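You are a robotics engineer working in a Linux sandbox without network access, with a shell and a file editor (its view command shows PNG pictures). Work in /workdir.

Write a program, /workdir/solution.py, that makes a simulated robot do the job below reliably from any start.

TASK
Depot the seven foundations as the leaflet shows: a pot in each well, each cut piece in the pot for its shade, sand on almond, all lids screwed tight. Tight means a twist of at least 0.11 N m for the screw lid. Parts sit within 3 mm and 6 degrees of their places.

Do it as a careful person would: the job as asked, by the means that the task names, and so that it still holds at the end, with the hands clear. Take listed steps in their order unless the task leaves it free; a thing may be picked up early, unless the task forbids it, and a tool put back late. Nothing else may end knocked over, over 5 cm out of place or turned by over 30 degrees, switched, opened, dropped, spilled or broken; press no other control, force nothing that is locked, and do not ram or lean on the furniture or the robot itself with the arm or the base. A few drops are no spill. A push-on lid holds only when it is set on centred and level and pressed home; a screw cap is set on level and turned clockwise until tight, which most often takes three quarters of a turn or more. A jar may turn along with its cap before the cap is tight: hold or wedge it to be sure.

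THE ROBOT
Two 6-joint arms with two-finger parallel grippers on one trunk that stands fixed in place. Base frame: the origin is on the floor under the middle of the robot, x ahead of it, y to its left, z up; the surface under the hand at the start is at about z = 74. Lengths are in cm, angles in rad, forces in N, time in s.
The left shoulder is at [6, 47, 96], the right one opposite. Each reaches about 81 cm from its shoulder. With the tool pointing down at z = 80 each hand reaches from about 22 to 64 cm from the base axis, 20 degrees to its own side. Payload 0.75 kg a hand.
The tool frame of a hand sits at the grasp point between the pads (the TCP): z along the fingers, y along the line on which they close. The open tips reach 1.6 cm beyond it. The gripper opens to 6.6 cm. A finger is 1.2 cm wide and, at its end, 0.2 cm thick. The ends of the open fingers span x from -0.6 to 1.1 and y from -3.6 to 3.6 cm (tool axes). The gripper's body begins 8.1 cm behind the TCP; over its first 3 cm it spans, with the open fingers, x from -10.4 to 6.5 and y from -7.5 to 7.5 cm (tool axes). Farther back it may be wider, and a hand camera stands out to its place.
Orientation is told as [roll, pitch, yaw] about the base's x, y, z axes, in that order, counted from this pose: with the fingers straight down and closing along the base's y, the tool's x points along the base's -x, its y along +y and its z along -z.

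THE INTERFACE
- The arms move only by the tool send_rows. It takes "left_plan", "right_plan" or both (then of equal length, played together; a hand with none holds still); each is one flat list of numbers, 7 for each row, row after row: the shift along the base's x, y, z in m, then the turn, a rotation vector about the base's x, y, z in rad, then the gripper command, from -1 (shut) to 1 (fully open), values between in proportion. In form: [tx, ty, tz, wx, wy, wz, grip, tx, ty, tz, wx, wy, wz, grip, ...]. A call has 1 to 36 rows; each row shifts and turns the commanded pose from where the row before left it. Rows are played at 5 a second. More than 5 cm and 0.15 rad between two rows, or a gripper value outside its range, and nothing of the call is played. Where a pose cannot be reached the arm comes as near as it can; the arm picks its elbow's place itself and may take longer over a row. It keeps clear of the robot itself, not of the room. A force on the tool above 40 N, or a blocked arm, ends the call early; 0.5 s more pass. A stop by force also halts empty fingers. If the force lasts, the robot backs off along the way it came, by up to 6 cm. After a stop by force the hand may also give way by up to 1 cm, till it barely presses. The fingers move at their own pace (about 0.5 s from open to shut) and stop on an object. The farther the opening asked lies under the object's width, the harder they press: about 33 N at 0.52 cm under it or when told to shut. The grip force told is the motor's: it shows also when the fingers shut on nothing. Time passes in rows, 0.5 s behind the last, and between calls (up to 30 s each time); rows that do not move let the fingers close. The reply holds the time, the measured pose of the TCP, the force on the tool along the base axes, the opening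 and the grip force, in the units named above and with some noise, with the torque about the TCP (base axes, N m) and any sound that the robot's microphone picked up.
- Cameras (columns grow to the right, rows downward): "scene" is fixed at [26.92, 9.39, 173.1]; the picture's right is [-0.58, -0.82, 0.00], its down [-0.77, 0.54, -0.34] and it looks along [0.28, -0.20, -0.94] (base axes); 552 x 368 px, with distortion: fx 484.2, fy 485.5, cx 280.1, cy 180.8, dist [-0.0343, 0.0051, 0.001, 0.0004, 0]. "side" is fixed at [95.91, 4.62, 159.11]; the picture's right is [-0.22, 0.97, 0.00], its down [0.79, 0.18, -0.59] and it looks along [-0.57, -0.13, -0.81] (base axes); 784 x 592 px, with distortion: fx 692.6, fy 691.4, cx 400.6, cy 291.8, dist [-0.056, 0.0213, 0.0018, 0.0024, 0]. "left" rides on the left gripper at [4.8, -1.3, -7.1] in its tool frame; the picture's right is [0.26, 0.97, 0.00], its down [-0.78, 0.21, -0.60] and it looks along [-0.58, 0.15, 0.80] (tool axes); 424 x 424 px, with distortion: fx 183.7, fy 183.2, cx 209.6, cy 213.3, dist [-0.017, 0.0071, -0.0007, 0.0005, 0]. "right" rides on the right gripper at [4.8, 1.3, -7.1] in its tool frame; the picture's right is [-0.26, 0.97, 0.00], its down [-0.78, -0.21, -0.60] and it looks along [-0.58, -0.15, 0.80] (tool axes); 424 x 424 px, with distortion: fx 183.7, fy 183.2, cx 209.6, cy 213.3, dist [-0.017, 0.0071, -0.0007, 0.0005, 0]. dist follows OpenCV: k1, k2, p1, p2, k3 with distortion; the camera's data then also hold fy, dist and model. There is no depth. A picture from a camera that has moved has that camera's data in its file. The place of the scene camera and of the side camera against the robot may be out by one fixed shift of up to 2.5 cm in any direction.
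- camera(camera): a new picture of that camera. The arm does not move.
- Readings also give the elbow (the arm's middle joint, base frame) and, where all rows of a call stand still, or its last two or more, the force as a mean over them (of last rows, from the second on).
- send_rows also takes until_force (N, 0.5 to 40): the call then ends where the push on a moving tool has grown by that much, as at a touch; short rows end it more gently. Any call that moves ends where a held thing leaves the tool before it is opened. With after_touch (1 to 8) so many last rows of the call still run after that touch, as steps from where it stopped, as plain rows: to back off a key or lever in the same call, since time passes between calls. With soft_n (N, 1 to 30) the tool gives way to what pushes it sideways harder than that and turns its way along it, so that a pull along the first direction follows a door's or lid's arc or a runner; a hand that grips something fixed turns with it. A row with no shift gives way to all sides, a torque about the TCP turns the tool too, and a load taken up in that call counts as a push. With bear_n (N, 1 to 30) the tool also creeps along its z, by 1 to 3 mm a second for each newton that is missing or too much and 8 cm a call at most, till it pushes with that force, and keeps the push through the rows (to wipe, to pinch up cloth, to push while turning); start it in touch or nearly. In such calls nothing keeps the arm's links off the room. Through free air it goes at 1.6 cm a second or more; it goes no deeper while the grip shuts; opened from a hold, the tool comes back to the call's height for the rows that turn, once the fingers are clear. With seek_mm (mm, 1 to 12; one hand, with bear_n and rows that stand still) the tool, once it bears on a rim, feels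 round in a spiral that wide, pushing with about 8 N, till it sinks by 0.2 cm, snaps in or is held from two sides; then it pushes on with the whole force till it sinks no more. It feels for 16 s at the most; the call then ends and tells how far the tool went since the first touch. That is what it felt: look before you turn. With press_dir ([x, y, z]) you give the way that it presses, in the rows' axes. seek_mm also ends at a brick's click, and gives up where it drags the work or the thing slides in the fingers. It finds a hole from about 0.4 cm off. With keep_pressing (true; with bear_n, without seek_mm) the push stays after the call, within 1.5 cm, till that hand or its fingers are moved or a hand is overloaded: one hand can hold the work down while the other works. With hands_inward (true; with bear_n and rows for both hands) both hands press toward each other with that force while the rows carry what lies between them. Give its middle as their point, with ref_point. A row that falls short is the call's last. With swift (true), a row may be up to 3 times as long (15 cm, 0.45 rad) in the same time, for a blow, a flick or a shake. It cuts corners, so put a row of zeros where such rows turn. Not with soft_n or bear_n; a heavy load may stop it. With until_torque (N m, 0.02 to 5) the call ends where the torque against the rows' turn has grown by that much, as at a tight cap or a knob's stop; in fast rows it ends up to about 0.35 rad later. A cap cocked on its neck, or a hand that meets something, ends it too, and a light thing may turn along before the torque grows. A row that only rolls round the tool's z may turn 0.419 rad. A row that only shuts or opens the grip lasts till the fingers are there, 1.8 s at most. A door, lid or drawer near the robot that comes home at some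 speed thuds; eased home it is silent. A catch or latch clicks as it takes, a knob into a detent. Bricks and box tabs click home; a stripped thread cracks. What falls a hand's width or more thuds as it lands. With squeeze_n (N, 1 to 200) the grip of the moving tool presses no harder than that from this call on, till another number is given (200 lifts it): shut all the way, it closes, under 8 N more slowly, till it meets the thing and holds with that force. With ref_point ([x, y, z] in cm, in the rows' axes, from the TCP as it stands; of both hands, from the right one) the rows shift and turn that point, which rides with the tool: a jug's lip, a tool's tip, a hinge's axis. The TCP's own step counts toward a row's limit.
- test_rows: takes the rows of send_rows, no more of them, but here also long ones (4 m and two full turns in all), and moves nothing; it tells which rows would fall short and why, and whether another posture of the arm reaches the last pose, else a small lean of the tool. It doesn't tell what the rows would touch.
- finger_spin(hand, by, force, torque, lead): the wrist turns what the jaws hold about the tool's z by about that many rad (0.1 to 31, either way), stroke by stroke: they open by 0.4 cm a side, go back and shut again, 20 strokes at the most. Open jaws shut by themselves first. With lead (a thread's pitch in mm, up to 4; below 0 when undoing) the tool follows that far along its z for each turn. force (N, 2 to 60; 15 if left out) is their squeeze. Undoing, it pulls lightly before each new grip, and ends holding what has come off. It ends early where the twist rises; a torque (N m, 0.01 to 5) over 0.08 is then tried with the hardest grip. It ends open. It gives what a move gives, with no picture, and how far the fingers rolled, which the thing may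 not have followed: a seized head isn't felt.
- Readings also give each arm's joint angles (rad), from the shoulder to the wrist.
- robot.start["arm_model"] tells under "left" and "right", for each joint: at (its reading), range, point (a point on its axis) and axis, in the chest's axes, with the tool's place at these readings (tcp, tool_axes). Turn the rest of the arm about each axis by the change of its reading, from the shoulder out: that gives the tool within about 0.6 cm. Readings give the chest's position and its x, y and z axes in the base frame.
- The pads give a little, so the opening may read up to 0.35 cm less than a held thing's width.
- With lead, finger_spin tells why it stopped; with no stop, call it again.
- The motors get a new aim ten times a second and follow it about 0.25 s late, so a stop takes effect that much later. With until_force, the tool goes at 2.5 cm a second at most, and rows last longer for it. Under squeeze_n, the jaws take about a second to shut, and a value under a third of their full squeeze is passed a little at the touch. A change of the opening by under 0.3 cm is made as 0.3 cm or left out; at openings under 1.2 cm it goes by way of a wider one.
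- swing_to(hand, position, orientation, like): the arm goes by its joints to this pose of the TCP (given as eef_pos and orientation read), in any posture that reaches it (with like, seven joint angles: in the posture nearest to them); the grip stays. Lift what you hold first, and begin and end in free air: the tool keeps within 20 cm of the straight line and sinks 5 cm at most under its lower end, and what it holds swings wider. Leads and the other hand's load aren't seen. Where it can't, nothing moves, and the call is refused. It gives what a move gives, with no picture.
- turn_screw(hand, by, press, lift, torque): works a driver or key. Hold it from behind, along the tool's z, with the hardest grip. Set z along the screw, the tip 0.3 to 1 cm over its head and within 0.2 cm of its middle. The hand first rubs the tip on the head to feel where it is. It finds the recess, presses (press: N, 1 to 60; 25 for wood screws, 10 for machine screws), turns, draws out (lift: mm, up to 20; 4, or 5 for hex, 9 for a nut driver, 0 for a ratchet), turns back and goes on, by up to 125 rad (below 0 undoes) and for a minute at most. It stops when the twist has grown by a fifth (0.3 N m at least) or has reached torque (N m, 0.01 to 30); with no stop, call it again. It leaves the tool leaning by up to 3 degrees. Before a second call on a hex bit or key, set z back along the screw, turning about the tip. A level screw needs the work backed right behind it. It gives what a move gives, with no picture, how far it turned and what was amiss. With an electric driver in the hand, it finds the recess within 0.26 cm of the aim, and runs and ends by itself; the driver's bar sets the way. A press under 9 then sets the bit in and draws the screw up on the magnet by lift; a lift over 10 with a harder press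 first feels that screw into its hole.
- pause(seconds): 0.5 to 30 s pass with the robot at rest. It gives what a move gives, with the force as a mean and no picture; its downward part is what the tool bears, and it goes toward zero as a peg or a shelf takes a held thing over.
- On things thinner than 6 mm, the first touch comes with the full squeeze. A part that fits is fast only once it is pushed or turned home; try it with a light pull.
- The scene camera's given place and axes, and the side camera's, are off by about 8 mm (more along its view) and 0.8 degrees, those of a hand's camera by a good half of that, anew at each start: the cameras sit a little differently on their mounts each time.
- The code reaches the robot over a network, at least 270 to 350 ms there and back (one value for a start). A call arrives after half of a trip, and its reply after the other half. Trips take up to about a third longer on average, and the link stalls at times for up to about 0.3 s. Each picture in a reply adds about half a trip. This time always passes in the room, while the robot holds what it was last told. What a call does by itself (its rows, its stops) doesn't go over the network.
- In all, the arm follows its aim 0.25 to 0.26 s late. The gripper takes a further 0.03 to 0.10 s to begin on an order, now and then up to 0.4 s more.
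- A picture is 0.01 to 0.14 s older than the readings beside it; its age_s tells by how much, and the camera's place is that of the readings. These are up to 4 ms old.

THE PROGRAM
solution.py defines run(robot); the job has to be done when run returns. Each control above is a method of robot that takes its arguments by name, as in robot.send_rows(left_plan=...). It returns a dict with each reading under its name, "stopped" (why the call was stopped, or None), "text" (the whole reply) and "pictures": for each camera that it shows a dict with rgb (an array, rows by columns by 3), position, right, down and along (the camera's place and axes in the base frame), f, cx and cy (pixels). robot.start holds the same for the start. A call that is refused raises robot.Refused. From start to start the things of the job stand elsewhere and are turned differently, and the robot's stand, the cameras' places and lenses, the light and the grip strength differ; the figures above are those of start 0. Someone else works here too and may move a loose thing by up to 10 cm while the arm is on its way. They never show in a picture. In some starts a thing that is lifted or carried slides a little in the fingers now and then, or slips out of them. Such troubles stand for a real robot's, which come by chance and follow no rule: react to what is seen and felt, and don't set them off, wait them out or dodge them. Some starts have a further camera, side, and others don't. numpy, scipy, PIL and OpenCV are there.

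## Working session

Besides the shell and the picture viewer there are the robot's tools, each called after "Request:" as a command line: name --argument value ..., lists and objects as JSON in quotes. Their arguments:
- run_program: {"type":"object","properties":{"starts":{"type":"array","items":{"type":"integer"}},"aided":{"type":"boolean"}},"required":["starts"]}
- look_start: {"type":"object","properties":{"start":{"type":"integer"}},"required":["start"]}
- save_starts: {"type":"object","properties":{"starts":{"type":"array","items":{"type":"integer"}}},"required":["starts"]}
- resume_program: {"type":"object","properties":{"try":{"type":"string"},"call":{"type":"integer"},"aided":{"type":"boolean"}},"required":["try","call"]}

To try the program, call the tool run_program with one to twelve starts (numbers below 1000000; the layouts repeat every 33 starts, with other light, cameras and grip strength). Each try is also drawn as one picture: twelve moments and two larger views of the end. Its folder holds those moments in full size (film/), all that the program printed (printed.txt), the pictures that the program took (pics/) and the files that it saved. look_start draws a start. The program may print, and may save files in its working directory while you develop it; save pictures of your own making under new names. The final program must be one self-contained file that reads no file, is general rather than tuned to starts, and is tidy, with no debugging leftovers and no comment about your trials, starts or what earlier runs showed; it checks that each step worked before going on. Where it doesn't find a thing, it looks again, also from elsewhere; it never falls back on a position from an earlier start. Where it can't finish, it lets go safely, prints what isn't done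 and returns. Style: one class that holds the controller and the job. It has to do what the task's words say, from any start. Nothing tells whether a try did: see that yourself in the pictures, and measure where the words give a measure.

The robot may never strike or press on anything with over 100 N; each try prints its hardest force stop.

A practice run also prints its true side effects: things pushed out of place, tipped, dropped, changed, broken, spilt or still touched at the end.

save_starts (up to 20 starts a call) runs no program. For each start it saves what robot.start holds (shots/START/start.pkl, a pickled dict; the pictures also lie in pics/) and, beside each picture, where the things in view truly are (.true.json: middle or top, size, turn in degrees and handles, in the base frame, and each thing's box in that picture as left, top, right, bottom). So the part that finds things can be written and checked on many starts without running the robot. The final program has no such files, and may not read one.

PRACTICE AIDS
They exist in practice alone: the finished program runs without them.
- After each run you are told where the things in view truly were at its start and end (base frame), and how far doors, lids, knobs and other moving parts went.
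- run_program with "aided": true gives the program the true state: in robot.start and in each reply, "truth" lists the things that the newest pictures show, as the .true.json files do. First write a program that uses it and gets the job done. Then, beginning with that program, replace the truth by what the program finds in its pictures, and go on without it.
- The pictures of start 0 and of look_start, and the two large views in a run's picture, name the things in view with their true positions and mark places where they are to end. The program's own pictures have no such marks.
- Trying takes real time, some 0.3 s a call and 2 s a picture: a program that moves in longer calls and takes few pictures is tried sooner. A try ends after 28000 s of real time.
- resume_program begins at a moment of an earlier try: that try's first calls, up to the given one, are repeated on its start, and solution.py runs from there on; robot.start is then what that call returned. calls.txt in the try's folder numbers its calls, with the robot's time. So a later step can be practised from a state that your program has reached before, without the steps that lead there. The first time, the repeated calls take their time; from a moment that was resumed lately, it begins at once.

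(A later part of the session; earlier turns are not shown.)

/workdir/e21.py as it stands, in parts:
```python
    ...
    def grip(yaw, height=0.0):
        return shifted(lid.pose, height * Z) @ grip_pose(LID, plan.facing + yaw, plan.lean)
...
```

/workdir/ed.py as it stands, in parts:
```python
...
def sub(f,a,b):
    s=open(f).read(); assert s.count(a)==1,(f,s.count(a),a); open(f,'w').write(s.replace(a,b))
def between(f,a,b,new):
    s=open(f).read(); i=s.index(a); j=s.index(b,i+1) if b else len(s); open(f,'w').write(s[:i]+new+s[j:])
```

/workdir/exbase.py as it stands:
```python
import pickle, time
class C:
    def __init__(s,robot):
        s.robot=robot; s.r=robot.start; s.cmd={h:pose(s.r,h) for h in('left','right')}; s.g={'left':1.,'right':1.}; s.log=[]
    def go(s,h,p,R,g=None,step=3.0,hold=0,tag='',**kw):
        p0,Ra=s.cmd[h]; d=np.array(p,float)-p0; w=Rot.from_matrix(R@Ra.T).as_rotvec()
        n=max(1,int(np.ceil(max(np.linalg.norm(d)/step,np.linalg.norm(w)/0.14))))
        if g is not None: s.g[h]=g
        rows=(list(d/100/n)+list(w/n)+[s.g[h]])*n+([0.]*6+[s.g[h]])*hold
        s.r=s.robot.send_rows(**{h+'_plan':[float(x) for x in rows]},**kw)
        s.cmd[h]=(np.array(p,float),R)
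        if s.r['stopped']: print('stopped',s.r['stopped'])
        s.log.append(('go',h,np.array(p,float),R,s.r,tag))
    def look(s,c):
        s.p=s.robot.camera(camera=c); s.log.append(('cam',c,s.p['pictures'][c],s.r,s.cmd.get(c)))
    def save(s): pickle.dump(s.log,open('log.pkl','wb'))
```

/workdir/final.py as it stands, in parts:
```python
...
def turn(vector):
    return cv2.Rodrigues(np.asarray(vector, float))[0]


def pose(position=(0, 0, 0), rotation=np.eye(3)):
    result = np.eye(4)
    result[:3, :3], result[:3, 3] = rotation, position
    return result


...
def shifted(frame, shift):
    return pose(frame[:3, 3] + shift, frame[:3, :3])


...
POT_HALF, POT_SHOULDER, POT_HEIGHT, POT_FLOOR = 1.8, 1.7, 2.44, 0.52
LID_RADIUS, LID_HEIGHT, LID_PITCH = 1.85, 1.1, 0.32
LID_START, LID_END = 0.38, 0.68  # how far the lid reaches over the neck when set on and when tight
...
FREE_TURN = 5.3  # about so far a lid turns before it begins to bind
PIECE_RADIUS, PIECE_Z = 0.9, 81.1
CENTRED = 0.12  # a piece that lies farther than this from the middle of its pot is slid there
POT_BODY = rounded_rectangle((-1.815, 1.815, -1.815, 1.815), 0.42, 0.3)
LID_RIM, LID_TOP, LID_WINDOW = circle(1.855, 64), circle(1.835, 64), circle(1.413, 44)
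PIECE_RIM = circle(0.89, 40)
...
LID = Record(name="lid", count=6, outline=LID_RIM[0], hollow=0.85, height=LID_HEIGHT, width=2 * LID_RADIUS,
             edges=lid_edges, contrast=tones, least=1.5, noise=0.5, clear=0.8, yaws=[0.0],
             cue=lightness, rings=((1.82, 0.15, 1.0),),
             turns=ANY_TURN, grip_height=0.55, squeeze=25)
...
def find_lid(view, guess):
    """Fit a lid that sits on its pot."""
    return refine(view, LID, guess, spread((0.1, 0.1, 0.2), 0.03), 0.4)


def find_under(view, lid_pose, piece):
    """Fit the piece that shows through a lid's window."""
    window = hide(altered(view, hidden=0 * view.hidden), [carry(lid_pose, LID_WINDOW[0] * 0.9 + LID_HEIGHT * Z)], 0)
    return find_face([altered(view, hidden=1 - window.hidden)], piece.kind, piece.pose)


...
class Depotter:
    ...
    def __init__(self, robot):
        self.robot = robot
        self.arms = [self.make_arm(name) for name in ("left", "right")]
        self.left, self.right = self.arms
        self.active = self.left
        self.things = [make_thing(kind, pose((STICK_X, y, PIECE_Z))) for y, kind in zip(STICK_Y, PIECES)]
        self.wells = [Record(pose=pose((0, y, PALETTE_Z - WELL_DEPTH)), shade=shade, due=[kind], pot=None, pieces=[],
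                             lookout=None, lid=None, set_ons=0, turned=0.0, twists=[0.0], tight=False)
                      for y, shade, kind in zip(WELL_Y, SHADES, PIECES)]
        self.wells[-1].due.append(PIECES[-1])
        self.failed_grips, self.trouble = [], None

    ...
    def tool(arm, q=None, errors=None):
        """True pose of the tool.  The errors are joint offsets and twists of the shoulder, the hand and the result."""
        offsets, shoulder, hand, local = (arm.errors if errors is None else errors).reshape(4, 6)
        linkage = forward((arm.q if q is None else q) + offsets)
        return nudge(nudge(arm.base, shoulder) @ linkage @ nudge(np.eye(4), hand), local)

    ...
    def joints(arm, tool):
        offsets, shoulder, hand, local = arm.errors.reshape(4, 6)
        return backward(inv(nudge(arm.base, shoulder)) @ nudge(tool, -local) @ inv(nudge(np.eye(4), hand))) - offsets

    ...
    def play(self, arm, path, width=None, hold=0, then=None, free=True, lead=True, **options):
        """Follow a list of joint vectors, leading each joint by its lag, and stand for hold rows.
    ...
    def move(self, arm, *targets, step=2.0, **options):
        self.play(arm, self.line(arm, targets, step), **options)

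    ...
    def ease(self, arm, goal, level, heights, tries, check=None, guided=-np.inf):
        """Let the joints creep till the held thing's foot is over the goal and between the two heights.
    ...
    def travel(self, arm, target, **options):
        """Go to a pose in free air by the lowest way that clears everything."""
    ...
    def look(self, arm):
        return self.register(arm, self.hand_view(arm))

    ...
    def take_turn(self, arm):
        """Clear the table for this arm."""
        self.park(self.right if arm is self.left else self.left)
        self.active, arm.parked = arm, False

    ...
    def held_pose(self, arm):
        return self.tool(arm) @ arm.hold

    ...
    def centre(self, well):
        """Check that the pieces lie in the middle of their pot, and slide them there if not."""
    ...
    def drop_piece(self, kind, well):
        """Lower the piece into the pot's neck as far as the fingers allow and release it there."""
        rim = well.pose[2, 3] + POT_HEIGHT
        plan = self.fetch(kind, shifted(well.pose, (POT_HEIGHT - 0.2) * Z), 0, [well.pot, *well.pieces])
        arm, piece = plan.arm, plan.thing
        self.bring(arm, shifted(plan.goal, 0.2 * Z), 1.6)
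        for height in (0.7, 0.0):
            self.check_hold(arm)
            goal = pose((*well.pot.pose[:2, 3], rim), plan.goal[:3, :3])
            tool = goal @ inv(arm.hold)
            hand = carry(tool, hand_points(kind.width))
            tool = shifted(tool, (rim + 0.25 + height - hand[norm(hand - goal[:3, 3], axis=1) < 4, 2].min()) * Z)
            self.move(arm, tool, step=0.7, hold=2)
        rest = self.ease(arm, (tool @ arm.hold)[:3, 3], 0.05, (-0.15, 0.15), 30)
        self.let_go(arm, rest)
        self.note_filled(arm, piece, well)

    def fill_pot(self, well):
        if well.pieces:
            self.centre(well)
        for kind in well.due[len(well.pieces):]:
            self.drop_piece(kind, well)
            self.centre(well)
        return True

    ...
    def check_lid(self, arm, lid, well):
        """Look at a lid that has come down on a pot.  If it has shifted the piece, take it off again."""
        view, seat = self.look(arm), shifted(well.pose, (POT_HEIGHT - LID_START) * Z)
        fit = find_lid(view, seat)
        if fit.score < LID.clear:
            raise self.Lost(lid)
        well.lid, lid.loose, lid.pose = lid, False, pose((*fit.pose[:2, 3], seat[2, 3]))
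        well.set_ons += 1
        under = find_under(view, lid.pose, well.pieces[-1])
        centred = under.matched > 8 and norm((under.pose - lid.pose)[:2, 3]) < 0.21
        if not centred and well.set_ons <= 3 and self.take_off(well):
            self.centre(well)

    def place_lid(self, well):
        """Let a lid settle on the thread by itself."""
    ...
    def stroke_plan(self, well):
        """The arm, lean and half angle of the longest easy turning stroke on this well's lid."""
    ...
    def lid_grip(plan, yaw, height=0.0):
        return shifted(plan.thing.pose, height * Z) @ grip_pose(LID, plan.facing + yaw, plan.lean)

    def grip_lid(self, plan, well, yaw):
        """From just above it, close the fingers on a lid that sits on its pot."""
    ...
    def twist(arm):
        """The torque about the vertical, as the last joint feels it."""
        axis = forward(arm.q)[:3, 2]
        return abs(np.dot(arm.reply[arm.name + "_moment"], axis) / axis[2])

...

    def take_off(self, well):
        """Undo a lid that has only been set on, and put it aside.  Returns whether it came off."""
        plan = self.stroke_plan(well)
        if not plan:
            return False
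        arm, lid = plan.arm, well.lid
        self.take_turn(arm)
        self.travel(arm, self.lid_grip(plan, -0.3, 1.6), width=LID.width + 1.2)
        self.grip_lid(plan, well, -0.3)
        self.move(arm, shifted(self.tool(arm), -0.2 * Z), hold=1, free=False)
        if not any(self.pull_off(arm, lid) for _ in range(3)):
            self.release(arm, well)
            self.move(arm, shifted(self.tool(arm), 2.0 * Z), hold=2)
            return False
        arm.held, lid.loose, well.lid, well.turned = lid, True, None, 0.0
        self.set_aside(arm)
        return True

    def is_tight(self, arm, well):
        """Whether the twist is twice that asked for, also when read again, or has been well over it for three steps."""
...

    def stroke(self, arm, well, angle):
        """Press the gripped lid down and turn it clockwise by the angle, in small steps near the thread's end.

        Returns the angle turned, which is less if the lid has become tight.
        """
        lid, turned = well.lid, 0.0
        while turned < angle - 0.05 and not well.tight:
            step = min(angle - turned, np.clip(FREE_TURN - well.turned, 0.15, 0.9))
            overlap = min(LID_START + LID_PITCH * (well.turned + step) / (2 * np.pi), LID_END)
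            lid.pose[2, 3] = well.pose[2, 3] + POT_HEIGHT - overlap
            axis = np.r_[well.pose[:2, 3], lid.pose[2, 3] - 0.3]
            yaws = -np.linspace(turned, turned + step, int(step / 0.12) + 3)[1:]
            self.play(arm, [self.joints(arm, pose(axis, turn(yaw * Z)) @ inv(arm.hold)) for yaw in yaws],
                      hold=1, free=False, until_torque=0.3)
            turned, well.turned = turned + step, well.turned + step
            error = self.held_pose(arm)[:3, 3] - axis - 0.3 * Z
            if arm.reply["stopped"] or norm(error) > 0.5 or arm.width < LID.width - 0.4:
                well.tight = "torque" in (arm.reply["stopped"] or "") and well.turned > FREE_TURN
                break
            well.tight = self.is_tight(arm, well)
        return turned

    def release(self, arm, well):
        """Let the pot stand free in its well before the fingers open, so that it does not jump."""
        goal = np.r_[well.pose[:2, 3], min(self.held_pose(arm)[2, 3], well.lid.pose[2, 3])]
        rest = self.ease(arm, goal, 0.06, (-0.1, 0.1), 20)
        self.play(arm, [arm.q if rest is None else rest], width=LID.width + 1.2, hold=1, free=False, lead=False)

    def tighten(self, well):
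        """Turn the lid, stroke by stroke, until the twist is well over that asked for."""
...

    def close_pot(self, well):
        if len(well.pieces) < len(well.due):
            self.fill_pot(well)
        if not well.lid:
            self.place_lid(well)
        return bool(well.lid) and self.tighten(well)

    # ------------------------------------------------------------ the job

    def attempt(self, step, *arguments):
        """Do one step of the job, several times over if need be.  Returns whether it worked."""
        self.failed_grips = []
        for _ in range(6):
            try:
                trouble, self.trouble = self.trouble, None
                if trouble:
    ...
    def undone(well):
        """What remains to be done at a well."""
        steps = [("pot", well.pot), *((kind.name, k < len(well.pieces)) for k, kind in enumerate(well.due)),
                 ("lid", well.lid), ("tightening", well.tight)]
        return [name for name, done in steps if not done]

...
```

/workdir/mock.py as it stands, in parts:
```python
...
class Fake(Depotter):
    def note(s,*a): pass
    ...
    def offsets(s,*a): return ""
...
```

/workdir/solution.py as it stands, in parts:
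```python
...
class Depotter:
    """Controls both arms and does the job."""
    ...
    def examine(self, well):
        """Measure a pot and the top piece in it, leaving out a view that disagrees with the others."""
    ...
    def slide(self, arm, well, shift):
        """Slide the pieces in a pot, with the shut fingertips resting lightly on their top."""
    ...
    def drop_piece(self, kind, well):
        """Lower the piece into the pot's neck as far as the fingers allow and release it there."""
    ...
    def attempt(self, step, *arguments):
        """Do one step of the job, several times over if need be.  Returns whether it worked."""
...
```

View /workdir/v/a.png

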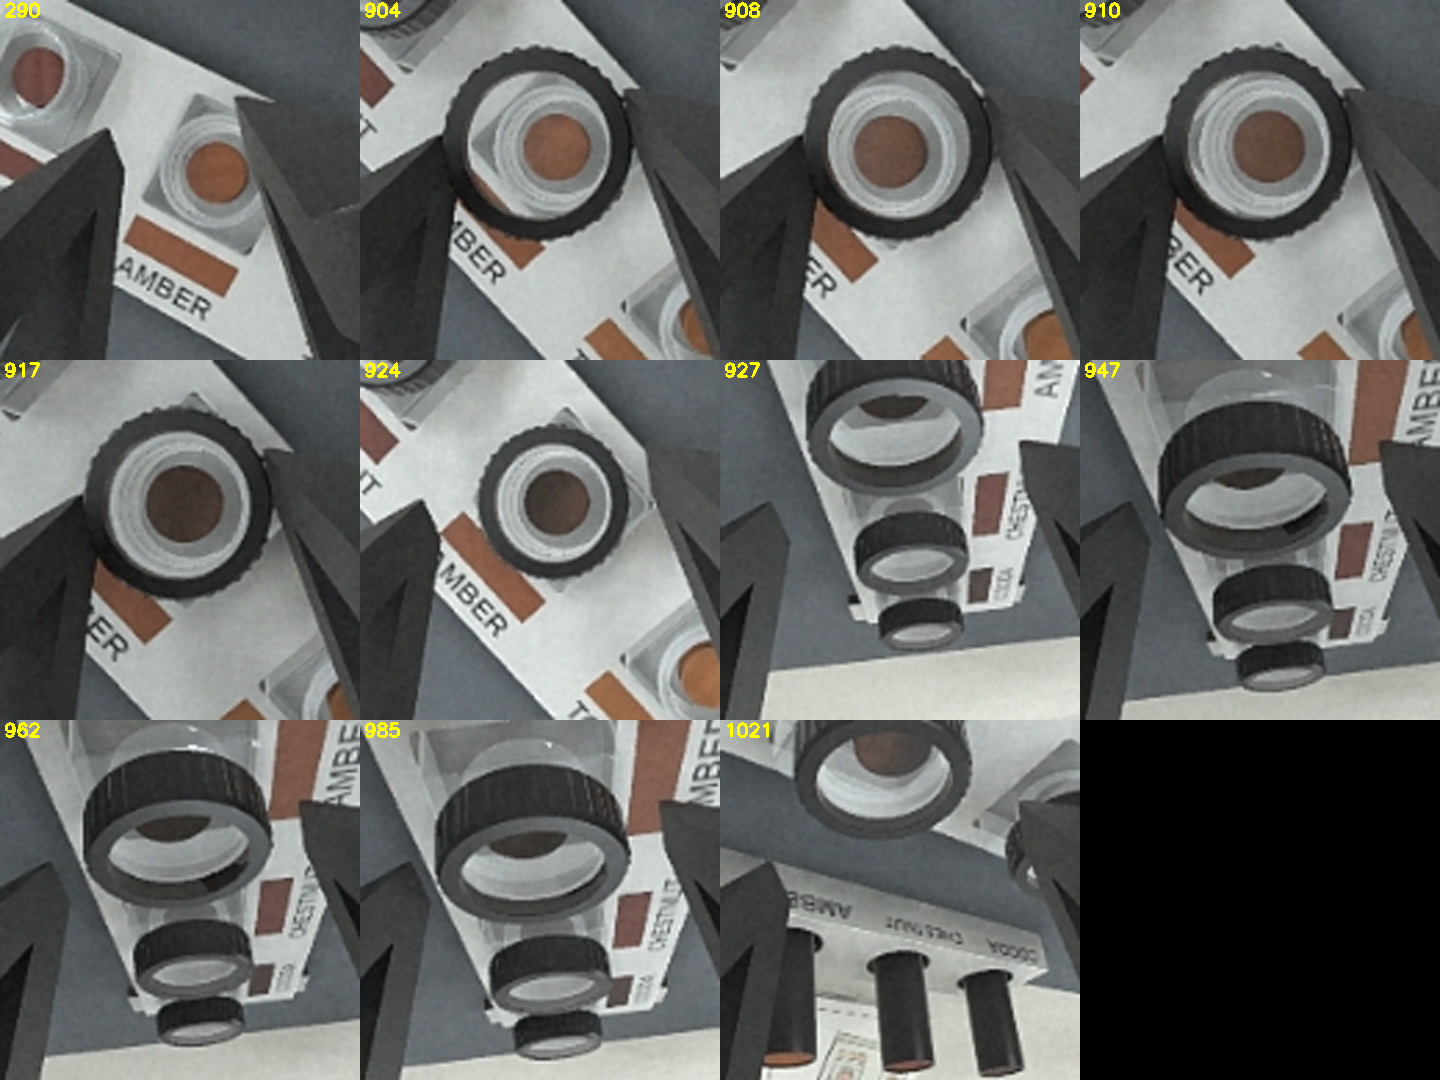

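```bash
cd /workdir; cat src/z_rec.py e12.py e29.py mk.sh; grep -an "def offsets" -A12 src/*.py exbase.py e12.py | head -30; for d in runs/041* runs/042* runs/043*; do f=$d/out.txt; grep -a "release\|screwed\|   rest\|      lid " $f | awk '{ if ($1=="release") printf "R%s(%s %s %s) ", $2,$3,$4,$5; else if ($1=="screwed") print "S", $0; }' | cut -c1-260 ; done | head -80
```

```text
import pickle, traceback, base64, zlib, copy
KINDS = {k.name: k for k in (POT, LID, *PIECES)}
class Rec:
    def __init__(s, robot):
        s.r = robot; s.start = robot.start; s.Refused = robot.Refused; s.log = []; s.n = 0; s.truth = robot.start.get('truth')
    def stat(s, *a): KEEP.setdefault('stat', []).append((s.n, *a))
    def __getattr__(s, name):
        def call(**kw):
            out = getattr(s.r, name)(**kw); s.n += 1
            s.truth = out.get('truth') or s.truth
            if 'ound' in out.get('text', '') and name != 'camera': print('      SOUND', s.n, [l for l in out['text'].split('\n') if 'ound' in l])
            s.log.append((name, kw, {k: v for k, v in out.items() if k not in ('pictures', 'text')})); return out
        return call
KEEP = {'notes': [], 'ckpt': {}}
def _note(self, label, view, kind=None, frame=None, extra=None):
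    small = altered(view, rgb=cv2.imencode('.png', np.clip(view.rgb / self.active.balance if label != 'survey' else view.rgb, 0, 255).round().astype(np.uint8))[1], grey=None, hidden=np.packbits(view.hidden), balance=self.active.balance if label != 'survey' else 1.0,
                    truth=self.robot.truth, tool=self.tool(self.active), arm=self.active.name, extra=extra, width=self.active.width)
    KEEP['notes'].append((label, small, kind and kind.name, frame, self.robot.n))
class _P(pickle.Pickler):
    def persistent_id(s, o): return next((n for n, k in KINDS.items() if o is k), None)
class _U(pickle.Unpickler):
    def persistent_load(s, n): return KINDS[n]
def _checkpoint(self, label):
    import io; f = io.BytesIO(); _P(f).dump({k: v for k, v in vars(self).items() if k != 'robot'})
    KEEP['ckpt'][label] = (self.robot.n, f.getvalue()); print('== checkpoint', label, self.robot.n)
def _offsets(self, well):
    tr = self.robot.truth
    if not tr: return ''
    c = well.pose[:2, 3] - self.left.base[:2, 3] + self.left.shoulder[:2]; out = []
    pot = [t for t in tr if 'pot' in t['name'] and norm(np.array(t['centre'][:2]) - c) < 3]
    for p in well.pieces:
        pc = [t for t in tr if p.kind.name in t['name']]
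        out.append('%d,%d' % tuple(np.round(10 * (np.array(pc[0]['centre'][:2]) - pot[0]['centre'][:2]))) + ('t%d' % pc[0]['tilt'] if pc[0]['tilt'] else '') if pc and pot else '-')
    return 'TRUE ' + '/'.join(out)
Depotter.offsets = _offsets
Depotter.note = _note; Depotter.checkpoint = _checkpoint
def restore(robot):
    import io; d = Depotter.__new__(Depotter); n, state = pickle.loads(zlib.decompress(base64.b64decode(STATE)))
    vars(d).update(_U(io.BytesIO(state)).load()); d.robot = robot; robot.n = n
    for w in d.wells: vars(w).setdefault("twists", [0.0]); vars(w).setdefault("set_ons", 0)
    return d
np.set_printoptions(precision=2, suppress=True, linewidth=200)
def run(robot):
    rec = Rec(robot); KEEP['truth'] = rec.truth
    import io, contextlib; out = io.StringIO()
    try:
        with contextlib.redirect_stdout(out):
            try: main(rec, KEEP)
            except Exception: traceback.print_exc(file=out)
    finally:
        open('out.txt', 'w').write(out.getvalue()); print('\n'.join(out.getvalue().split('\n')[-TAIL:]))
        pickle.dump(rec.log, open('log.pkl', 'wb')); pickle.dump(KEEP, open('keep.pkl', 'wb'))


TAIL = 2
def main(robot, keep):
    Depotter(robot).work()


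TAIL = 1
def main(robot, keep):
    d = restore(robot); feel, aim = d.feel_rim, d.aim_lid
    BIAS = {0: (0.3, 0.0), 1: (0.33, 0.0), 2: (0.28, 0.0), 3: (0.24, 0.08)}; now = [0, 0]
    def feel2(arm, top):
        ok = feel(arm, top)
        arm.grasp = arm.hold = inv(d.tool(arm)) @ shifted(d.held_pose(arm), now[0] * Z)
        return ok
    def aim2(arm, well): return aim(arm, well) + now[1] * X
    d.feel_rim, d.aim_lid = feel2, aim2
    d.take_off = lambda well: False
    d.centre = lambda well: None
    def step(well):
        if not well.lid: d.place_lid(well)
        return True
    for k in range(4):
        now[:] = BIAS[k]; print('BIAS', k, now)
        d.attempt(step, d.wells[k])
    well = d.wells[4]; plan = d.fetch(LID, shifted(well.pose, (POT_HEIGHT - LID_START) * Z), 1, [well.pot, *well.pieces])
    d.bring(plan.arm, pose((*well.pot.pose[:2, 3], 77.64), plan.goal[:3, :3]), 1.6)
    print('FORCED SLIP'); d.play(plan.arm, [], width=5, hold=2); d.play(plan.arm, [], hold=1); plan.arm.width = 0
    play = d.play
    def once(arm, path, *a, **k): d.play = play; play(arm, path, *a, **k); arm.width = 0
    d.play = once; d.recover(plan.thing)
    print('end', bool(well.lid))
#!/bin/bash
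# usage: mk.sh main.py [RUN LABEL] -> practice build (optionally with embedded checkpoint state)
cd /workdir; cat src/a_geo.py src/b_*.py src/c_*.py src/d_*.py $1 src/z_rec.py 2>/dev/null > solution.py
if [ -n "$2" ]; then python - <<P
import pickle,glob,zlib,base64
d=glob.glob('/workdir/runs/$2*')[0]; c=pickle.load(open(d+'/keep.pkl','rb'))['ckpt']['$3']
open('solution.py','a').write('STATE=%r\n'%base64.b64encode(zlib.compress(pickle.dumps(c))).decode()); print('resume',d,'call',c[0])
P
fi
python -c "import ast;ast.parse(open('/workdir/solution.py').read())"; wc -l solution.py
R15([-0. -0.03 0.09]) R5([-0.04 -0.02 0.05]) R6([ 0.03 -0.02) R14([0. 0. 0.1]) S    screwed 1.29 -0.13 True TRUE 0,1 call 658
R2([0.04 0.04 0.01]) R8([0.03 0.05 0.01]) R10([ 0.03 -0.03) R20([0.03 0.02 0.2) R13([-0.01 0.03 0.1) S    screwed 1.52 0.01 True TRUE 0,0 call 823
R5([0.05 0.03 0.02]) R9([0.02 0.05 0.05]) R10([ 0.04 0.04) R20([ 0. -0.) S    screwed 1.57 -0.03 True TRUE 1,0 call 960
R5([0.01 0.01 0.03]) R7([0.01 0.05 0.05]) S    screwed 1.51 0.0 True TRUE 0,0 call 1042
R3([ 0.06 -0.01) R20([-0.04 0.01 0.17]) S    screwed 1.51 -0.01 True TRUE -1,0 call 1137
R7([0.06 0.02 0.08]) R6([0.05 0.02 0.05]) S    screwed 1.54 -0.05 True TRUE 0,0/0,-1 call 1233
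R6([-0.01 -0.05 0.03]) R6([ 0.05 -0.01) S    screwed 1.45 -0.14 True TRUE 0,1 call 495
R7([-0.02 -0.05 0.05]) R15([-0.03 -0.04 0.09]) R2([ 0.04 -0.04) R6([ 0.04 -0.04) S    screwed 1.43 -0.06 True TRUE 0,-1 call 627
R13([ 0.06 -0.01) R4([0.03 0.02 0.04]) R6([ 0.03 -0.02) R7([-0.03 0.04 0.08]) R8([0.03 0.04 0.07]) S    screwed 1.47 -0.05 True TRUE 0,1 call 758
R7([0.04 0.04 0.01]) R2([0.05 0.02 0.04]) R20([-0.06 -0.01 0.17]) S    screwed 1.55 -0.1 True TRUE 0,1 call 867
R8([ 0.02 -0.04) R20([-0.06 0.01 0.28]) S    screwed 1.55 -0.09 True TRUE -1,0 call 1089
R6([ 0.03 -0.03) R8([0.03 0.05 0.02]) S    screwed 1.51 -0.14 True TRUE 1,0/0,-1 call 1176
R2([-0.03 0.03 0.08]) R2([-0.05 -0. 0.06]) S    screwed 1.54 -0.08 True TRUE 0,1 call 548
R2([-0.03 -0.04 0.03]) R4([0.03 0. 0.03]) R2([ 0.05 -0.) R20([0.02 0.06 0.09]) S    screwed 1.49 -0.02 True TRUE -1,1 call 704
R10([ 0.02 0.05) R7([0.01 0.06 0.01]) R10([0.05 0.03 0.03]) R12([-0.02 0.05 0.09]) R14([-0.02 0.06 0.08]) S    screwed 1.36 -0.05 True TRUE -2,0 call 873
R14([-0.04 -0.01 0.09]) R20([ 0.02 -0.06) R20([0. 0.01 0.12]) R4([ 0.02 0.05) S    screwed 1.52 -0.2 True TRUE -2,1 call 1178
R10([0.04 0.01 0.04]) R20([0.02 0.03 0.15]) S    screwed 1.43 -0.17 True TRUE -1,-1 call 1286
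R8([0.04 0.03 0.04]) R16([0.01 0.05 0.05]) S    screwed 1.45 -0.2 True TRUE 0,1/1,1 call 1402
R9([ 0.02 -0.04) R7([ 0.01 -0.06) R20([0.01 0. 0.14]) R11([ 0.05 -0.) S    screwed 1.37 -0.08 True TRUE 0,1 call 657
R20([-0.04 0.06 0.1) R8([0.03 0.04 0.01]) R6([-0.03 0.02 0.04]) R19([-0.06 0.01 0.1) S    screwed 1.51 -0.09 True TRUE -1,0 call 822
R2([0.04 0.03 0.02]) R20([0.04 0.02 0.1) S    screwed 1.55 -0.12 True TRUE -1,0 call 912
R3([0.04 0.03 0.09]) R2([0.05 0.02 0.09]) S    screwed 1.55 -0.1 True TRUE 0,-1 call 999
R19([-0. 0. 0.09]) R19([-0.02 0.01 0.1) S    screwed 1.51 -0.12 True TRUE -2,0/-1,0 call 1120
R10([-0. -0.01 0.09]) R9([ 0.02 -0.04) S    screwed 1.45 -0.16 True TRUE 0,1 call 618
R19([-0.05 -0.01 0.03]) R9([-0.05 0.01 0.02]) R7([0.01 0.03 0.03]) R6([0.02 0.01 0.05]) S    screwed 1.44 -0.04 True TRUE 0,1 call 759
R20([-0.05 0.02 0.08]) R6([0.03 0.02 0.03]) R10([-0.02 0.02 0.09]) R8([0.02 0.05 0.03]) R20([-0.01 0.08 0.19]) S    screwed 1.48 -0.08 True TRUE 0,0 call 938
R7([ 0.04 -0.03) R12([ 0.02 -0.04) R14([0.06 0.01 0.01]) S    screwed 1.49 -0.17 True TRUE 0,0 call 1047
R2([0.04 0.02 0.05]) R9([0.03 0.03 0.06]) S    screwed 1.53 -0.2 True TRUE 0,0 call 1135
R5([0.04 0.02 0.05]) R7([0.03 0.04 0.02]) S    screwed 1.5 -0.16 True TRUE 0,1/-1,0 call 1219
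R6([-0.01 -0.03 0.06]) R7([-0.02 -0.03 0.04]) S    screwed 1.46 -0.12 True TRUE 0,1 call 563
R3([ 0. -0.03) R4([ 0.03 -0.05) R7([ 0.03 -0.01) R18([ 0.03 -0.04) S    screwed 1.49 -0.02 True TRUE 1,-1 call 723
R20([ 0.04 -0.06) R2([ 0.03 -0.02) R6([0.03 0.04 0.02]) R2([0.04 0.04 0.06]) R10([-0.04 0.04 0.07]) S    screwed 1.55 0.0 True TRUE -2,1 call 978
R5([0. 0.03 0.04]) R5([ 0.03 -0.05) R17([-0.04 0.02 0.09]) S    screwed 1.59 -0.07 True TRUE 0,-1 call 1121
R4([ 0.04 -0.05) R6([ 0.05 -0.) S    screwed 1.48 -0.04 True TRUE 0,-1 call 1201
R2([0.05 0.02 0.01]) R10([0.04 0.04 0.09]) S    screwed 1.54 -0.04 True TRUE 1,-1/0,0 call 1280
R10([-0.01 -0.02 -0.) R2([-0.03 0.01 0.04]) S    screwed 1.5 -0.15 True TRUE 0,1 call 569
R15([-0.01 -0.05 0.08]) R6([-0.01 -0.05 0.07]) R12([0.03 0.02 0.04]) R9([ 0.03 -0.05) R15([0.01 0.05 0.08]) S    screwed 1.37 -0.04 True TRUE 0,0 call 768
R8([0.03 0.03 0.03]) R7([0.04 0.02 0.02]) R20([0.06 0.03 0.26]) R5([-0.03 0.04 0.07]) S    screwed 1.52 0.02 True TRUE 0,-1 call 906
R10([ 0.02 -0.03) R2([0.03 0.04 0.01]) R10([0.02 0.03 0.06]) R10([0.02 0.05 0.03]) S    screwed 1.47 -0.11 True TRUE 0,-1 call 1039
R4([0.05 0.04 0.04]) R6([-0.02 0.06 0.09]) S    screwed 1.56 -0.14 True TRUE 0,0 call 1160
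R2([-0.04 -0.04 0.04]) R10([-0. 0.06 0.09]) S    screwed 1.59 -0.14 True TRUE -1,-1/0,-1 call 1254
R14([ 0.02 -0.) R15([-0.01 -0.05 0.06]) R10([-0.01 -0.05 0.04]) S    screwed 1.43 -0.08 True TRUE 0,2 call 773
R10([-0.02 -0.05 0.03]) R13([-0.05 -0.03 -0.) R8([-0.02 -0.05 0.02]) R2([ 0.04 -0.02) R18([0.05 0.01 0.08]) S    screwed 1.46 0.01 True TRUE 0,1 call 935
R12([0.02 0.02 0.09]) R20([-0.1 -0.03 0.08]) R3([0.02 0.05 0.09]) R8([0.02 0.04 0.07]) S    screwed 1.59 0.04 True TRUE -1,1 call 1071
R2([0.04 0.03 0.05]) R7([0.01 0.02 0.02]) R20([-0.05 0.04 0.18]) R18([-0.02 0.02 0.08]) S    screwed 1.53 -0.06 True TRUE 0,1 call 1228
R4([0.05 0.02 0.06]) R7([0.05 0.02 0.05]) S    screwed 1.54 -0.05 True TRUE -1,0 call 1323
R6([ 0.05 0.02) R20([-0.01 0.04 0.13]) S    screwed 1.56 -0.09 True TRUE 0,0/1,0 call 1426
R12([-0.01 -0.06 0.04]) R20([0.05 0.04 0.06]) S    screwed 1.48 -0.19 True TRUE 0,-1 call 519
R6([-0.05 -0.03 0.05]) R5([-0.02 -0.05 0.02]) R15([-0.05 -0.02 0.09]) R14([ 0.03 -0.01) S    screwed 1.29 -0.04 True TRUE 1,-1 call 663
R8([-0. 0. -0.01]) R5([-0.03 0.04 0.08]) R10([-0.03 -0.01 0.08]) R16([-0.01 0.05 0.07]) R7([-0. 0.05 0.05]) S    screwed 1.59 -0.03 True TRUE 0,1 call 817
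R10([-0.03 0.01 0.06]) R3([0.05 0.01 0.02]) R3([0.04 0. 0.05]) R2([0.03 0.03 0.02]) S    screwed 1.48 -0.08 True TRUE -1,1 call 932
R13([-0.03 -0.03 0.05]) R20([-0. 0.04 0.22]) S    screwed 1.57 -0.04 True TRUE -1,0 call 1075
R3([0.03 0.04 0.05]) R9([0.03 0.05 0.1) S    screwed 1.59 -0.05 True TRUE 1,1/0,0 call 1160
R9([0. 0.04 0.09]) R5([ 0.05 0.02) S    screwed 1.46 -0.08 True TRUE 0,1 call 514
R10([ 0.02 -0.04) R8([ 0.06 -0.02) R4([0.03 0.02 0.02]) R8([ 0.04 -0.03) S    screwed 1.39 -0.01 True TRUE 0,1 call 655
R8([-0. 0.05 0.06]) R13([0. 0.06 0.06]) R11([-0. 0.03 0.07]) R20([-0.08 0.06 0.24]) R12([-0.03 0.01 0.04]) S    screwed 1.65 -0.0 True TRUE -2,0 call 852
R12([0.03 0.01 0.09]) R8([0.06 0. 0.03]) R14([ 0.05 -0.03) R8([0.02 0.05 0.03]) S    screwed 1.54 -0.03 True TRUE 0,1 call 999
R8([-0.01 -0. 0.1) R12([0.03 0.04 0.1) S    screwed 1.52 -0.01 True TRUE 1,0 call 1129
R8([-0.03 -0.02 0.09]) R20([-0.01 0.06 0.06]) S    screwed 1.53 -0.1 True TRUE 0,0/0,-1 call 1231
R5([ 0.03 -0.04) R5([ 0.03 -0.02) S    screwed 1.49 -0.09 True TRUE 0,0 call 528
R8([ 0.02 -0.04) R8([ 0.03 -0.04) R5([-0.04 -0.03 0.02]) R20([-0.03 -0.02 0.13]) S    screwed 1.47 0.05 True TRUE -1,-1 call 692
R9([-0.01 -0.01 0.05]) R8([0.02 0.05 0.02]) R8([-0.05 -0.01 0.03]) R14([0.04 0.03 0.05]) R17([-0.02 0.04 0.09]) S    screwed 1.64 0.0 True TRUE 0,0 call 864
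R6([0.03 0.04 0.02]) R13([0.04 0.04 0.08]) R8([0.05 0.03 0.01]) R20([-0.01 -0.02 0.68]) S    screwed 1.46 -0.05 True TRUE 0,3 call 1006
R2([0.04 0.03 0.06]) R20([-0.01 0.01 0.57]) S    screwed 1.57 -0.04 True TRUE -1,1 call 1104
R20([-0.01 -0.04 0.11]) R20([-0.03 0.04 0.11]) S    screwed 1.48 -0.08 True TRUE -1,0/1,-1 call 1220
R9([-0.01 -0.05 0.04]) R3([-0.02 -0.05 -0.) R20([0.02 0.02 0.16]) R2([ 0.02 -0.05) S    screwed 1.4 -0.06 True TRUE 0,1 call 568
R12([0.01 0.02 0.08]) R9([ 0.06 0.01) R3([0.04 0.02 0.05]) R14([0.06 0.01 0.09]) R20([-0.06 0.07 0.17]) S    screwed 1.33 -0.05 True TRUE -1,1 call 748
R11([0.05 0.02 0.04]) R20([ 0.03 -0.03) R6([ 0.02 -0.01) R13([0.01 0.04 0.09]) S    screwed 1.45 -0.14 True TRUE -1,0 call 918
R20([ 0.01 -0.1) R14([0.05 0.02 0.05]) S    screwed 1.5 -0.16 True TRUE 0,1 call 1043
R17([-0.06 0.01 0.05]) R19([0.02 0.05 0.08]) S    screwed 1.45 -0.15 True TRUE 0,-1 call 1167
R15([-0.02 -0.01 0.07]) R8([0.02 0.04 0.1) S    screwed 1.51 -0.19 True TRUE -1,-2/-2,0 call 1372
R13([-0. 0.02 0.01]) R8([-0.04 -0.02 0.05]) S    screwed 1.49 -0.06 True TRUE -1,0 call 549
R6([ 0.04 -0.01) R5([ 0.05 -0.) R7([0.06 0. 0.08]) R2([-0.01 0.06 0.01]) S    screwed 1.5 -0.06 True TRUE 0,-1 call 675
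R20([-0.01 -0.01 0.14]) R5([0.05 0.02 0.02]) S    screwed 1.58 -0.05 True TRUE 0,0 call 787
```

```bash
cd /workdir; cat ed.py; cat > p4.py <<'E'
from ed import *
sub(D, '''        """Lower the piece into the pot's neck as far as the fingers allow and release it there."""''',
       '''        """Release the piece just over the pot, with the fingertips above the neck, in which they would wedge."""''')
sub(D, "(rim + 0.25 + height - hand", "(rim + 0.6 + height - hand")
sub(D, '''        rest = self.ease(arm, (tool @ arm.hold)[:3, 3], 0.05, (-0.15, 0.15), 30)
''', '''        rest = self.ease(arm, (tool @ arm.hold)[:3, 3], 0.05, (-0.15, 0.15), 30)
        if rest is None and self.tool(arm)[2, 3] < tool[2, 3] - 0.15:
            self.move(arm, shifted(tool, 0.2 * Z), hold=2)
''')
sub(D, '''        under = find_under(view, lid.pose, well.pieces[-1])
        centred = under.matched > 8 and norm((under.pose - lid.pose)[:2, 3]) < 0.21
        if not centred: print("REDO", (under.pose - lid.pose)[:2, 3], under.matched)  #DBG
        if not centred and well.set_ons <= 3 and self.take_off(well):
''', '''        under = find_under(view, lid.pose, well.pieces[-1])
        centred = under.matched > 8 and norm((under.pose - lid.pose)[:2, 3]) < 0.21
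        print("   under" if centred else "REDO", (under.pose - lid.pose)[:2, 3], under.matched)  #DBG
        if not centred and well.set_ons <= 3 and self.take_off(well):
''')
between(D, "    def take_off(self, well):", "        self.grip_lid(plan, well, -0.3)", '''    def unscrew(self, plan, well):
        """Turn a tight lid back, stroke by stroke, to a little beyond the start of its thread."""
        arm, well.tight, well.twists = plan.arm, False, [0.0]
        while well.turned > -0.45:
            self.travel(arm, self.lid_grip(plan, -plan.half, 1.6), width=LID.width + 1.2)
            self.grip_lid(plan, well, -plan.half)
            angle = min(2 * plan.half, well.turned + 0.5)
            starts, step = np.linspace(0, -angle, int(angle / 0.3) + 1, endpoint=False, retstep=True)
            for start in starts:
                if not self.turn_lid(arm, well, start, step, 0.9):
                    break
            self.release(arm, well)
            self.move(arm, shifted(self.tool(arm), 2.0 * Z), hold=2)
        well.turned = 0.0

    def take_off(self, well):
        """Undo a lid and put it aside.  Returns whether it came off."""
        plan = self.stroke_plan(well)
        if not plan:
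            return False
        arm, lid = plan.arm, well.lid
        self.take_turn(arm)
        if well.tight:
            self.unscrew(plan, well)
        self.travel(arm, self.lid_grip(plan, -0.3, 1.6), width=LID.width + 1.2)
''')
between(D, "    def stroke(self, arm, well, angle):", "    def release(self, arm, well):", '''    def turn_lid(self, arm, well, start, step, torque):
        """Press the gripped lid down and turn it a step clockwise, on from the angle reached in this grip.

        Returns whether the hand has followed without a stop and still holds the lid.
        """
        lid, well.turned = well.lid, well.turned + step
        overlap = np.clip(LID_START + LID_PITCH * well.turned / (2 * np.pi), LID_START, LID_END)
        lid.pose[2, 3] = well.pose[2, 3] + POT_HEIGHT - overlap
        axis = np.r_[well.pose[:2, 3], lid.pose[2, 3] - 0.3]
        yaws = -np.linspace(start, start + step, int(abs(step) / 0.12) + 3)[1:]
        self.play(arm, [self.joints(arm, pose(axis, turn(yaw * Z)) @ inv(arm.hold)) for yaw in yaws],
                  hold=1, free=False, until_torque=torque)
        error = self.held_pose(arm)[:3, 3] - axis - 0.3 * Z
        print(f"      {well.turned:.2f}:{self.twist(arm):.2f}", error, np.round(arm.reply[arm.name + "_ft_force"]), arm.width)  #DBG
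        return not arm.reply["stopped"] and norm(error) < 0.5 and arm.width > LID.width - 0.4

    def stroke(self, arm, well, angle):
        """Turn the gripped lid by the angle, in small steps near the thread's end.

        Returns the angle turned, which is less if the lid has become tight.
        """
        turned = 0.0
        while turned < angle - 0.05 and not well.tight:
            step = min(angle - turned, np.clip(FREE_TURN - well.turned, 0.15, 0.9))
            followed, turned = self.turn_lid(arm, well, turned, step, 0.3), turned + step
            if not followed:
                well.tight = "torque" in (arm.reply["stopped"] or "") and well.turned > FREE_TURN
                break
            well.tight = self.is_tight(arm, well)
        return turned

''')
sub(D, "rest = self.ease(arm, goal, 0.06, (-0.1, 0.1), 20)", "rest = self.ease(arm, goal, 0.06, (-0.1, 0.1), 45)")
between(D, "    def close_pot(self, well):", "    # ------------------------------------------------------------ the job", '''    def inspect(self, well):
        """Look through a tight lid's window.  If the piece has shifted, open the pot and centre the piece again."""
        arm, above = well.lookout
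        self.take_turn(arm)
        self.travel(arm, above, width=LID.width + 0.7)
        view = self.look(arm)
        lid = find_lid(view, well.lid.pose)
        under = find_under(view, lid.pose, well.pieces[-1])
        shift = (under.pose - lid.pose)[:2, 3]
        print("   inspect", round(lid.score, 2), under.matched, round(under.share, 2), shift, self.offsets(well), "call", self.robot.n)  #DBG
        self.note("inspect", view, LID, lid.pose, under.pose)  #DBG
        well.shifted = lid.score > LID.clear and under.matched > 8 and norm(shift) > SHIFTED
        if well.shifted and well.set_ons <= 4 and self.take_off(well):
            self.centre(well)

    def close_pot(self, well):
        if len(well.pieces) < len(well.due):
            self.fill_pot(well)
        if not well.lid:
            self.place_lid(well)
        if well.lid and self.tighten(well):
            self.inspect(well)
        return well.tight

''')
sub(D, '''                 ("lid", well.lid), ("tightening", well.tight)]''', '''                 ("centring", not well.shifted), ("lid", well.lid), ("tightening", well.tight)]''')
sub(C, "turned=0.0, twists=[0.0], tight=False)", "turned=0.0, twists=[0.0], tight=False, shifted=False)")
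sub(B, '''is slid there
''', '''is slid there
SHIFTED = 0.25  # one that lies farther than this from it is worth unscrewing the lid for
''')
E
python p4.py && diff -r src_bak11 src | head -170
```

```text
A,B,C,D=('src/a_geo.py','src/b_obj.py','src/c_ctl.py','src/d_job.py')
def sub(f,a,b):
    s=open(f).read(); assert s.count(a)==1,(f,s.count(a),a); open(f,'w').write(s.replace(a,b))
def between(f,a,b,new):
    s=open(f).read(); i=s.index(a); j=s.index(b,i+1) if b else len(s); open(f,'w').write(s[:i]+new+s[j:])
diff -r src_bak11/b_obj.py src/b_obj.py
14a15
> SHIFTED = 0.25  # one that lies farther than this from it is worth unscrewing the lid for
diff -r src_bak11/c_ctl.py src/c_ctl.py
16c16
<                              lookout=None, lid=None, set_ons=0, turned=0.0, twists=[0.0], tight=False)
---
>                              lookout=None, lid=None, set_ons=0, turned=0.0, twists=[0.0], tight=False, shifted=False)
diff -r src_bak11/d_job.py src/d_job.py
453c453
<         """Lower the piece into the pot's neck as far as the fingers allow and release it there."""
---
>         """Release the piece just over the pot, with the fingertips above the neck, in which they would wedge."""
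463c463
<             tool = shifted(tool, (rim + 0.25 + height - hand[norm(hand - goal[:3, 3], axis=1) < 4, 2].min()) * Z)
---
>             tool = shifted(tool, (rim + 0.6 + height - hand[norm(hand - goal[:3, 3], axis=1) < 4, 2].min()) * Z)
466a467,468
>         if rest is None and self.tool(arm)[2, 3] < tool[2, 3] - 0.15:
>             self.move(arm, shifted(tool, 0.2 * Z), hold=2)
540c542
<         if not centred: print("REDO", (under.pose - lid.pose)[:2, 3], under.matched)  #DBG
---
>         print("   under" if centred else "REDO", (under.pose - lid.pose)[:2, 3], under.matched)  #DBG
614a617,631
>     def unscrew(self, plan, well):
>         """Turn a tight lid back, stroke by stroke, to a little beyond the start of its thread."""
>         arm, well.tight, well.twists = plan.arm, False, [0.0]
>         while well.turned > -0.45:
>             self.travel(arm, self.lid_grip(plan, -plan.half, 1.6), width=LID.width + 1.2)
>             self.grip_lid(plan, well, -plan.half)
>             angle = min(2 * plan.half, well.turned + 0.5)
>             starts, step = np.linspace(0, -angle, int(angle / 0.3) + 1, endpoint=False, retstep=True)
>             for start in starts:
>                 if not self.turn_lid(arm, well, start, step, 0.9):
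>                     break
>             self.release(arm, well)
>             self.move(arm, shifted(self.tool(arm), 2.0 * Z), hold=2)
>         well.turned = 0.0
> 
616c633
<         """Undo a lid that has only been set on, and put it aside.  Returns whether it came off."""
---
>         """Undo a lid and put it aside.  Returns whether it came off."""
621a639,640
>         if well.tight:
>             self.unscrew(plan, well)
642a662,677
>     def turn_lid(self, arm, well, start, step, torque):
>         """Press the gripped lid down and turn it a step clockwise, on from the angle reached in this grip.
> 
>         Returns whether the hand has followed without a stop and still holds the lid.
>         """
>         lid, well.turned = well.lid, well.turned + step
>         overlap = np.clip(LID_START + LID_PITCH * well.turned / (2 * np.pi), LID_START, LID_END)
>         lid.pose[2, 3] = well.pose[2, 3] + POT_HEIGHT - overlap
>         axis = np.r_[well.pose[:2, 3], lid.pose[2, 3] - 0.3]
>         yaws = -np.linspace(start, start + step, int(abs(step) / 0.12) + 3)[1:]
>         self.play(arm, [self.joints(arm, pose(axis, turn(yaw * Z)) @ inv(arm.hold)) for yaw in yaws],
>                   hold=1, free=False, until_torque=torque)
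>         error = self.held_pose(arm)[:3, 3] - axis - 0.3 * Z
>         print(f"      {well.turned:.2f}:{self.twist(arm):.2f}", error, np.round(arm.reply[arm.name + "_ft_force"]), arm.width)  #DBG
>         return not arm.reply["stopped"] and norm(error) < 0.5 and arm.width > LID.width - 0.4
> 
644c679
<         """Press the gripped lid down and turn it clockwise by the angle, in small steps near the thread's end.
---
>         """Turn the gripped lid by the angle, in small steps near the thread's end.
648c683
<         lid, turned = well.lid, 0.0
---
>         turned = 0.0
651,660c686,687
<             overlap = min(LID_START + LID_PITCH * (well.turned + step) / (2 * np.pi), LID_END)
<             lid.pose[2, 3] = well.pose[2, 3] + POT_HEIGHT - overlap
<             axis = np.r_[well.pose[:2, 3], lid.pose[2, 3] - 0.3]
<             yaws = -np.linspace(turned, turned + step, int(step / 0.12) + 3)[1:]
<             self.play(arm, [self.joints(arm, pose(axis, turn(yaw * Z)) @ inv(arm.hold)) for yaw in yaws],
<                       hold=1, free=False, until_torque=0.3)
<             turned, well.turned = turned + step, well.turned + step
<             error = self.held_pose(arm)[:3, 3] - axis - 0.3 * Z
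<             print(f"      {well.turned:.2f}:{self.twist(arm):.2f}", error, np.round(arm.reply[arm.name + "_ft_force"]), arm.width)  #DBG
<             if arm.reply["stopped"] or norm(error) > 0.5 or arm.width < LID.width - 0.4:
---
>             followed, turned = self.turn_lid(arm, well, turned, step, 0.3), turned + step
>             if not followed:
670c697
<         rest = self.ease(arm, goal, 0.06, (-0.1, 0.1), 20)
---
>         rest = self.ease(arm, goal, 0.06, (-0.1, 0.1), 45)
701a729,743
>     def inspect(self, well):
>         """Look through a tight lid's window.  If the piece has shifted, open the pot and centre the piece again."""
>         arm, above = well.lookout
>         self.take_turn(arm)
>         self.travel(arm, above, width=LID.width + 0.7)
>         view = self.look(arm)
>         lid = find_lid(view, well.lid.pose)
>         under = find_under(view, lid.pose, well.pieces[-1])
>         shift = (under.pose - lid.pose)[:2, 3]
>         print("   inspect", round(lid.score, 2), under.matched, round(under.share, 2), shift, self.offsets(well), "call", self.robot.n)  #DBG
>         self.note("inspect", view, LID, lid.pose, under.pose)  #DBG
>         well.shifted = lid.score > LID.clear and under.matched > 8 and norm(shift) > SHIFTED
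>         if well.shifted and well.set_ons <= 4 and self.take_off(well):
>             self.centre(well)
> 
707c749,751
<         return bool(well.lid) and self.tighten(well)
---
>         if well.lid and self.tighten(well):
>             self.inspect(well)
>         return well.tight
740c784
<                  ("lid", well.lid), ("tightening", well.tight)]
---
>                  ("centring", not well.shifted), ("lid", well.lid), ("tightening", well.tight)]
```

```bash
cd /workdir; cat > e30.py <<'E'


TAIL = 1
def main(robot, keep):
    d = Depotter(robot)
    seed = int(abs(robot.start['right_eef_pos'][0] * 100 + robot.start['left_eef_pos'][1] * 100))
    well = d.wells[seed % 6]; print('WELL', well.shade)
    if not (d.attempt(d.prepare) and d.attempt(d.place_pot, well)): return
    for kind in well.due:
        d.drop_piece(kind, well); d.examine(well)
    piece = well.pieces[-1]; before = piece.pose
    d.slide(well.lookout[0], well, (well.pot.pose - piece.pose)[:3, 3] * (1, 1, 0) + turn(seed * Z) @ (0.36 * X)); d.examine(well)
    take_off = d.take_off; d.take_off = lambda well: False
    d.place_lid(well); d.take_off = take_off
    globals()['SHIFTED'] = 0.0
    d.centre = d.examine
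    if d.tighten(well): d.inspect(well)
    print('end', well.shade, 'lid', bool(well.lid), d.offsets(well), robot.n)
E
./mk.sh e30.py; python -m pyflakes solution.py 2>/dev/null | head
```

```text
2008 solution.py
```

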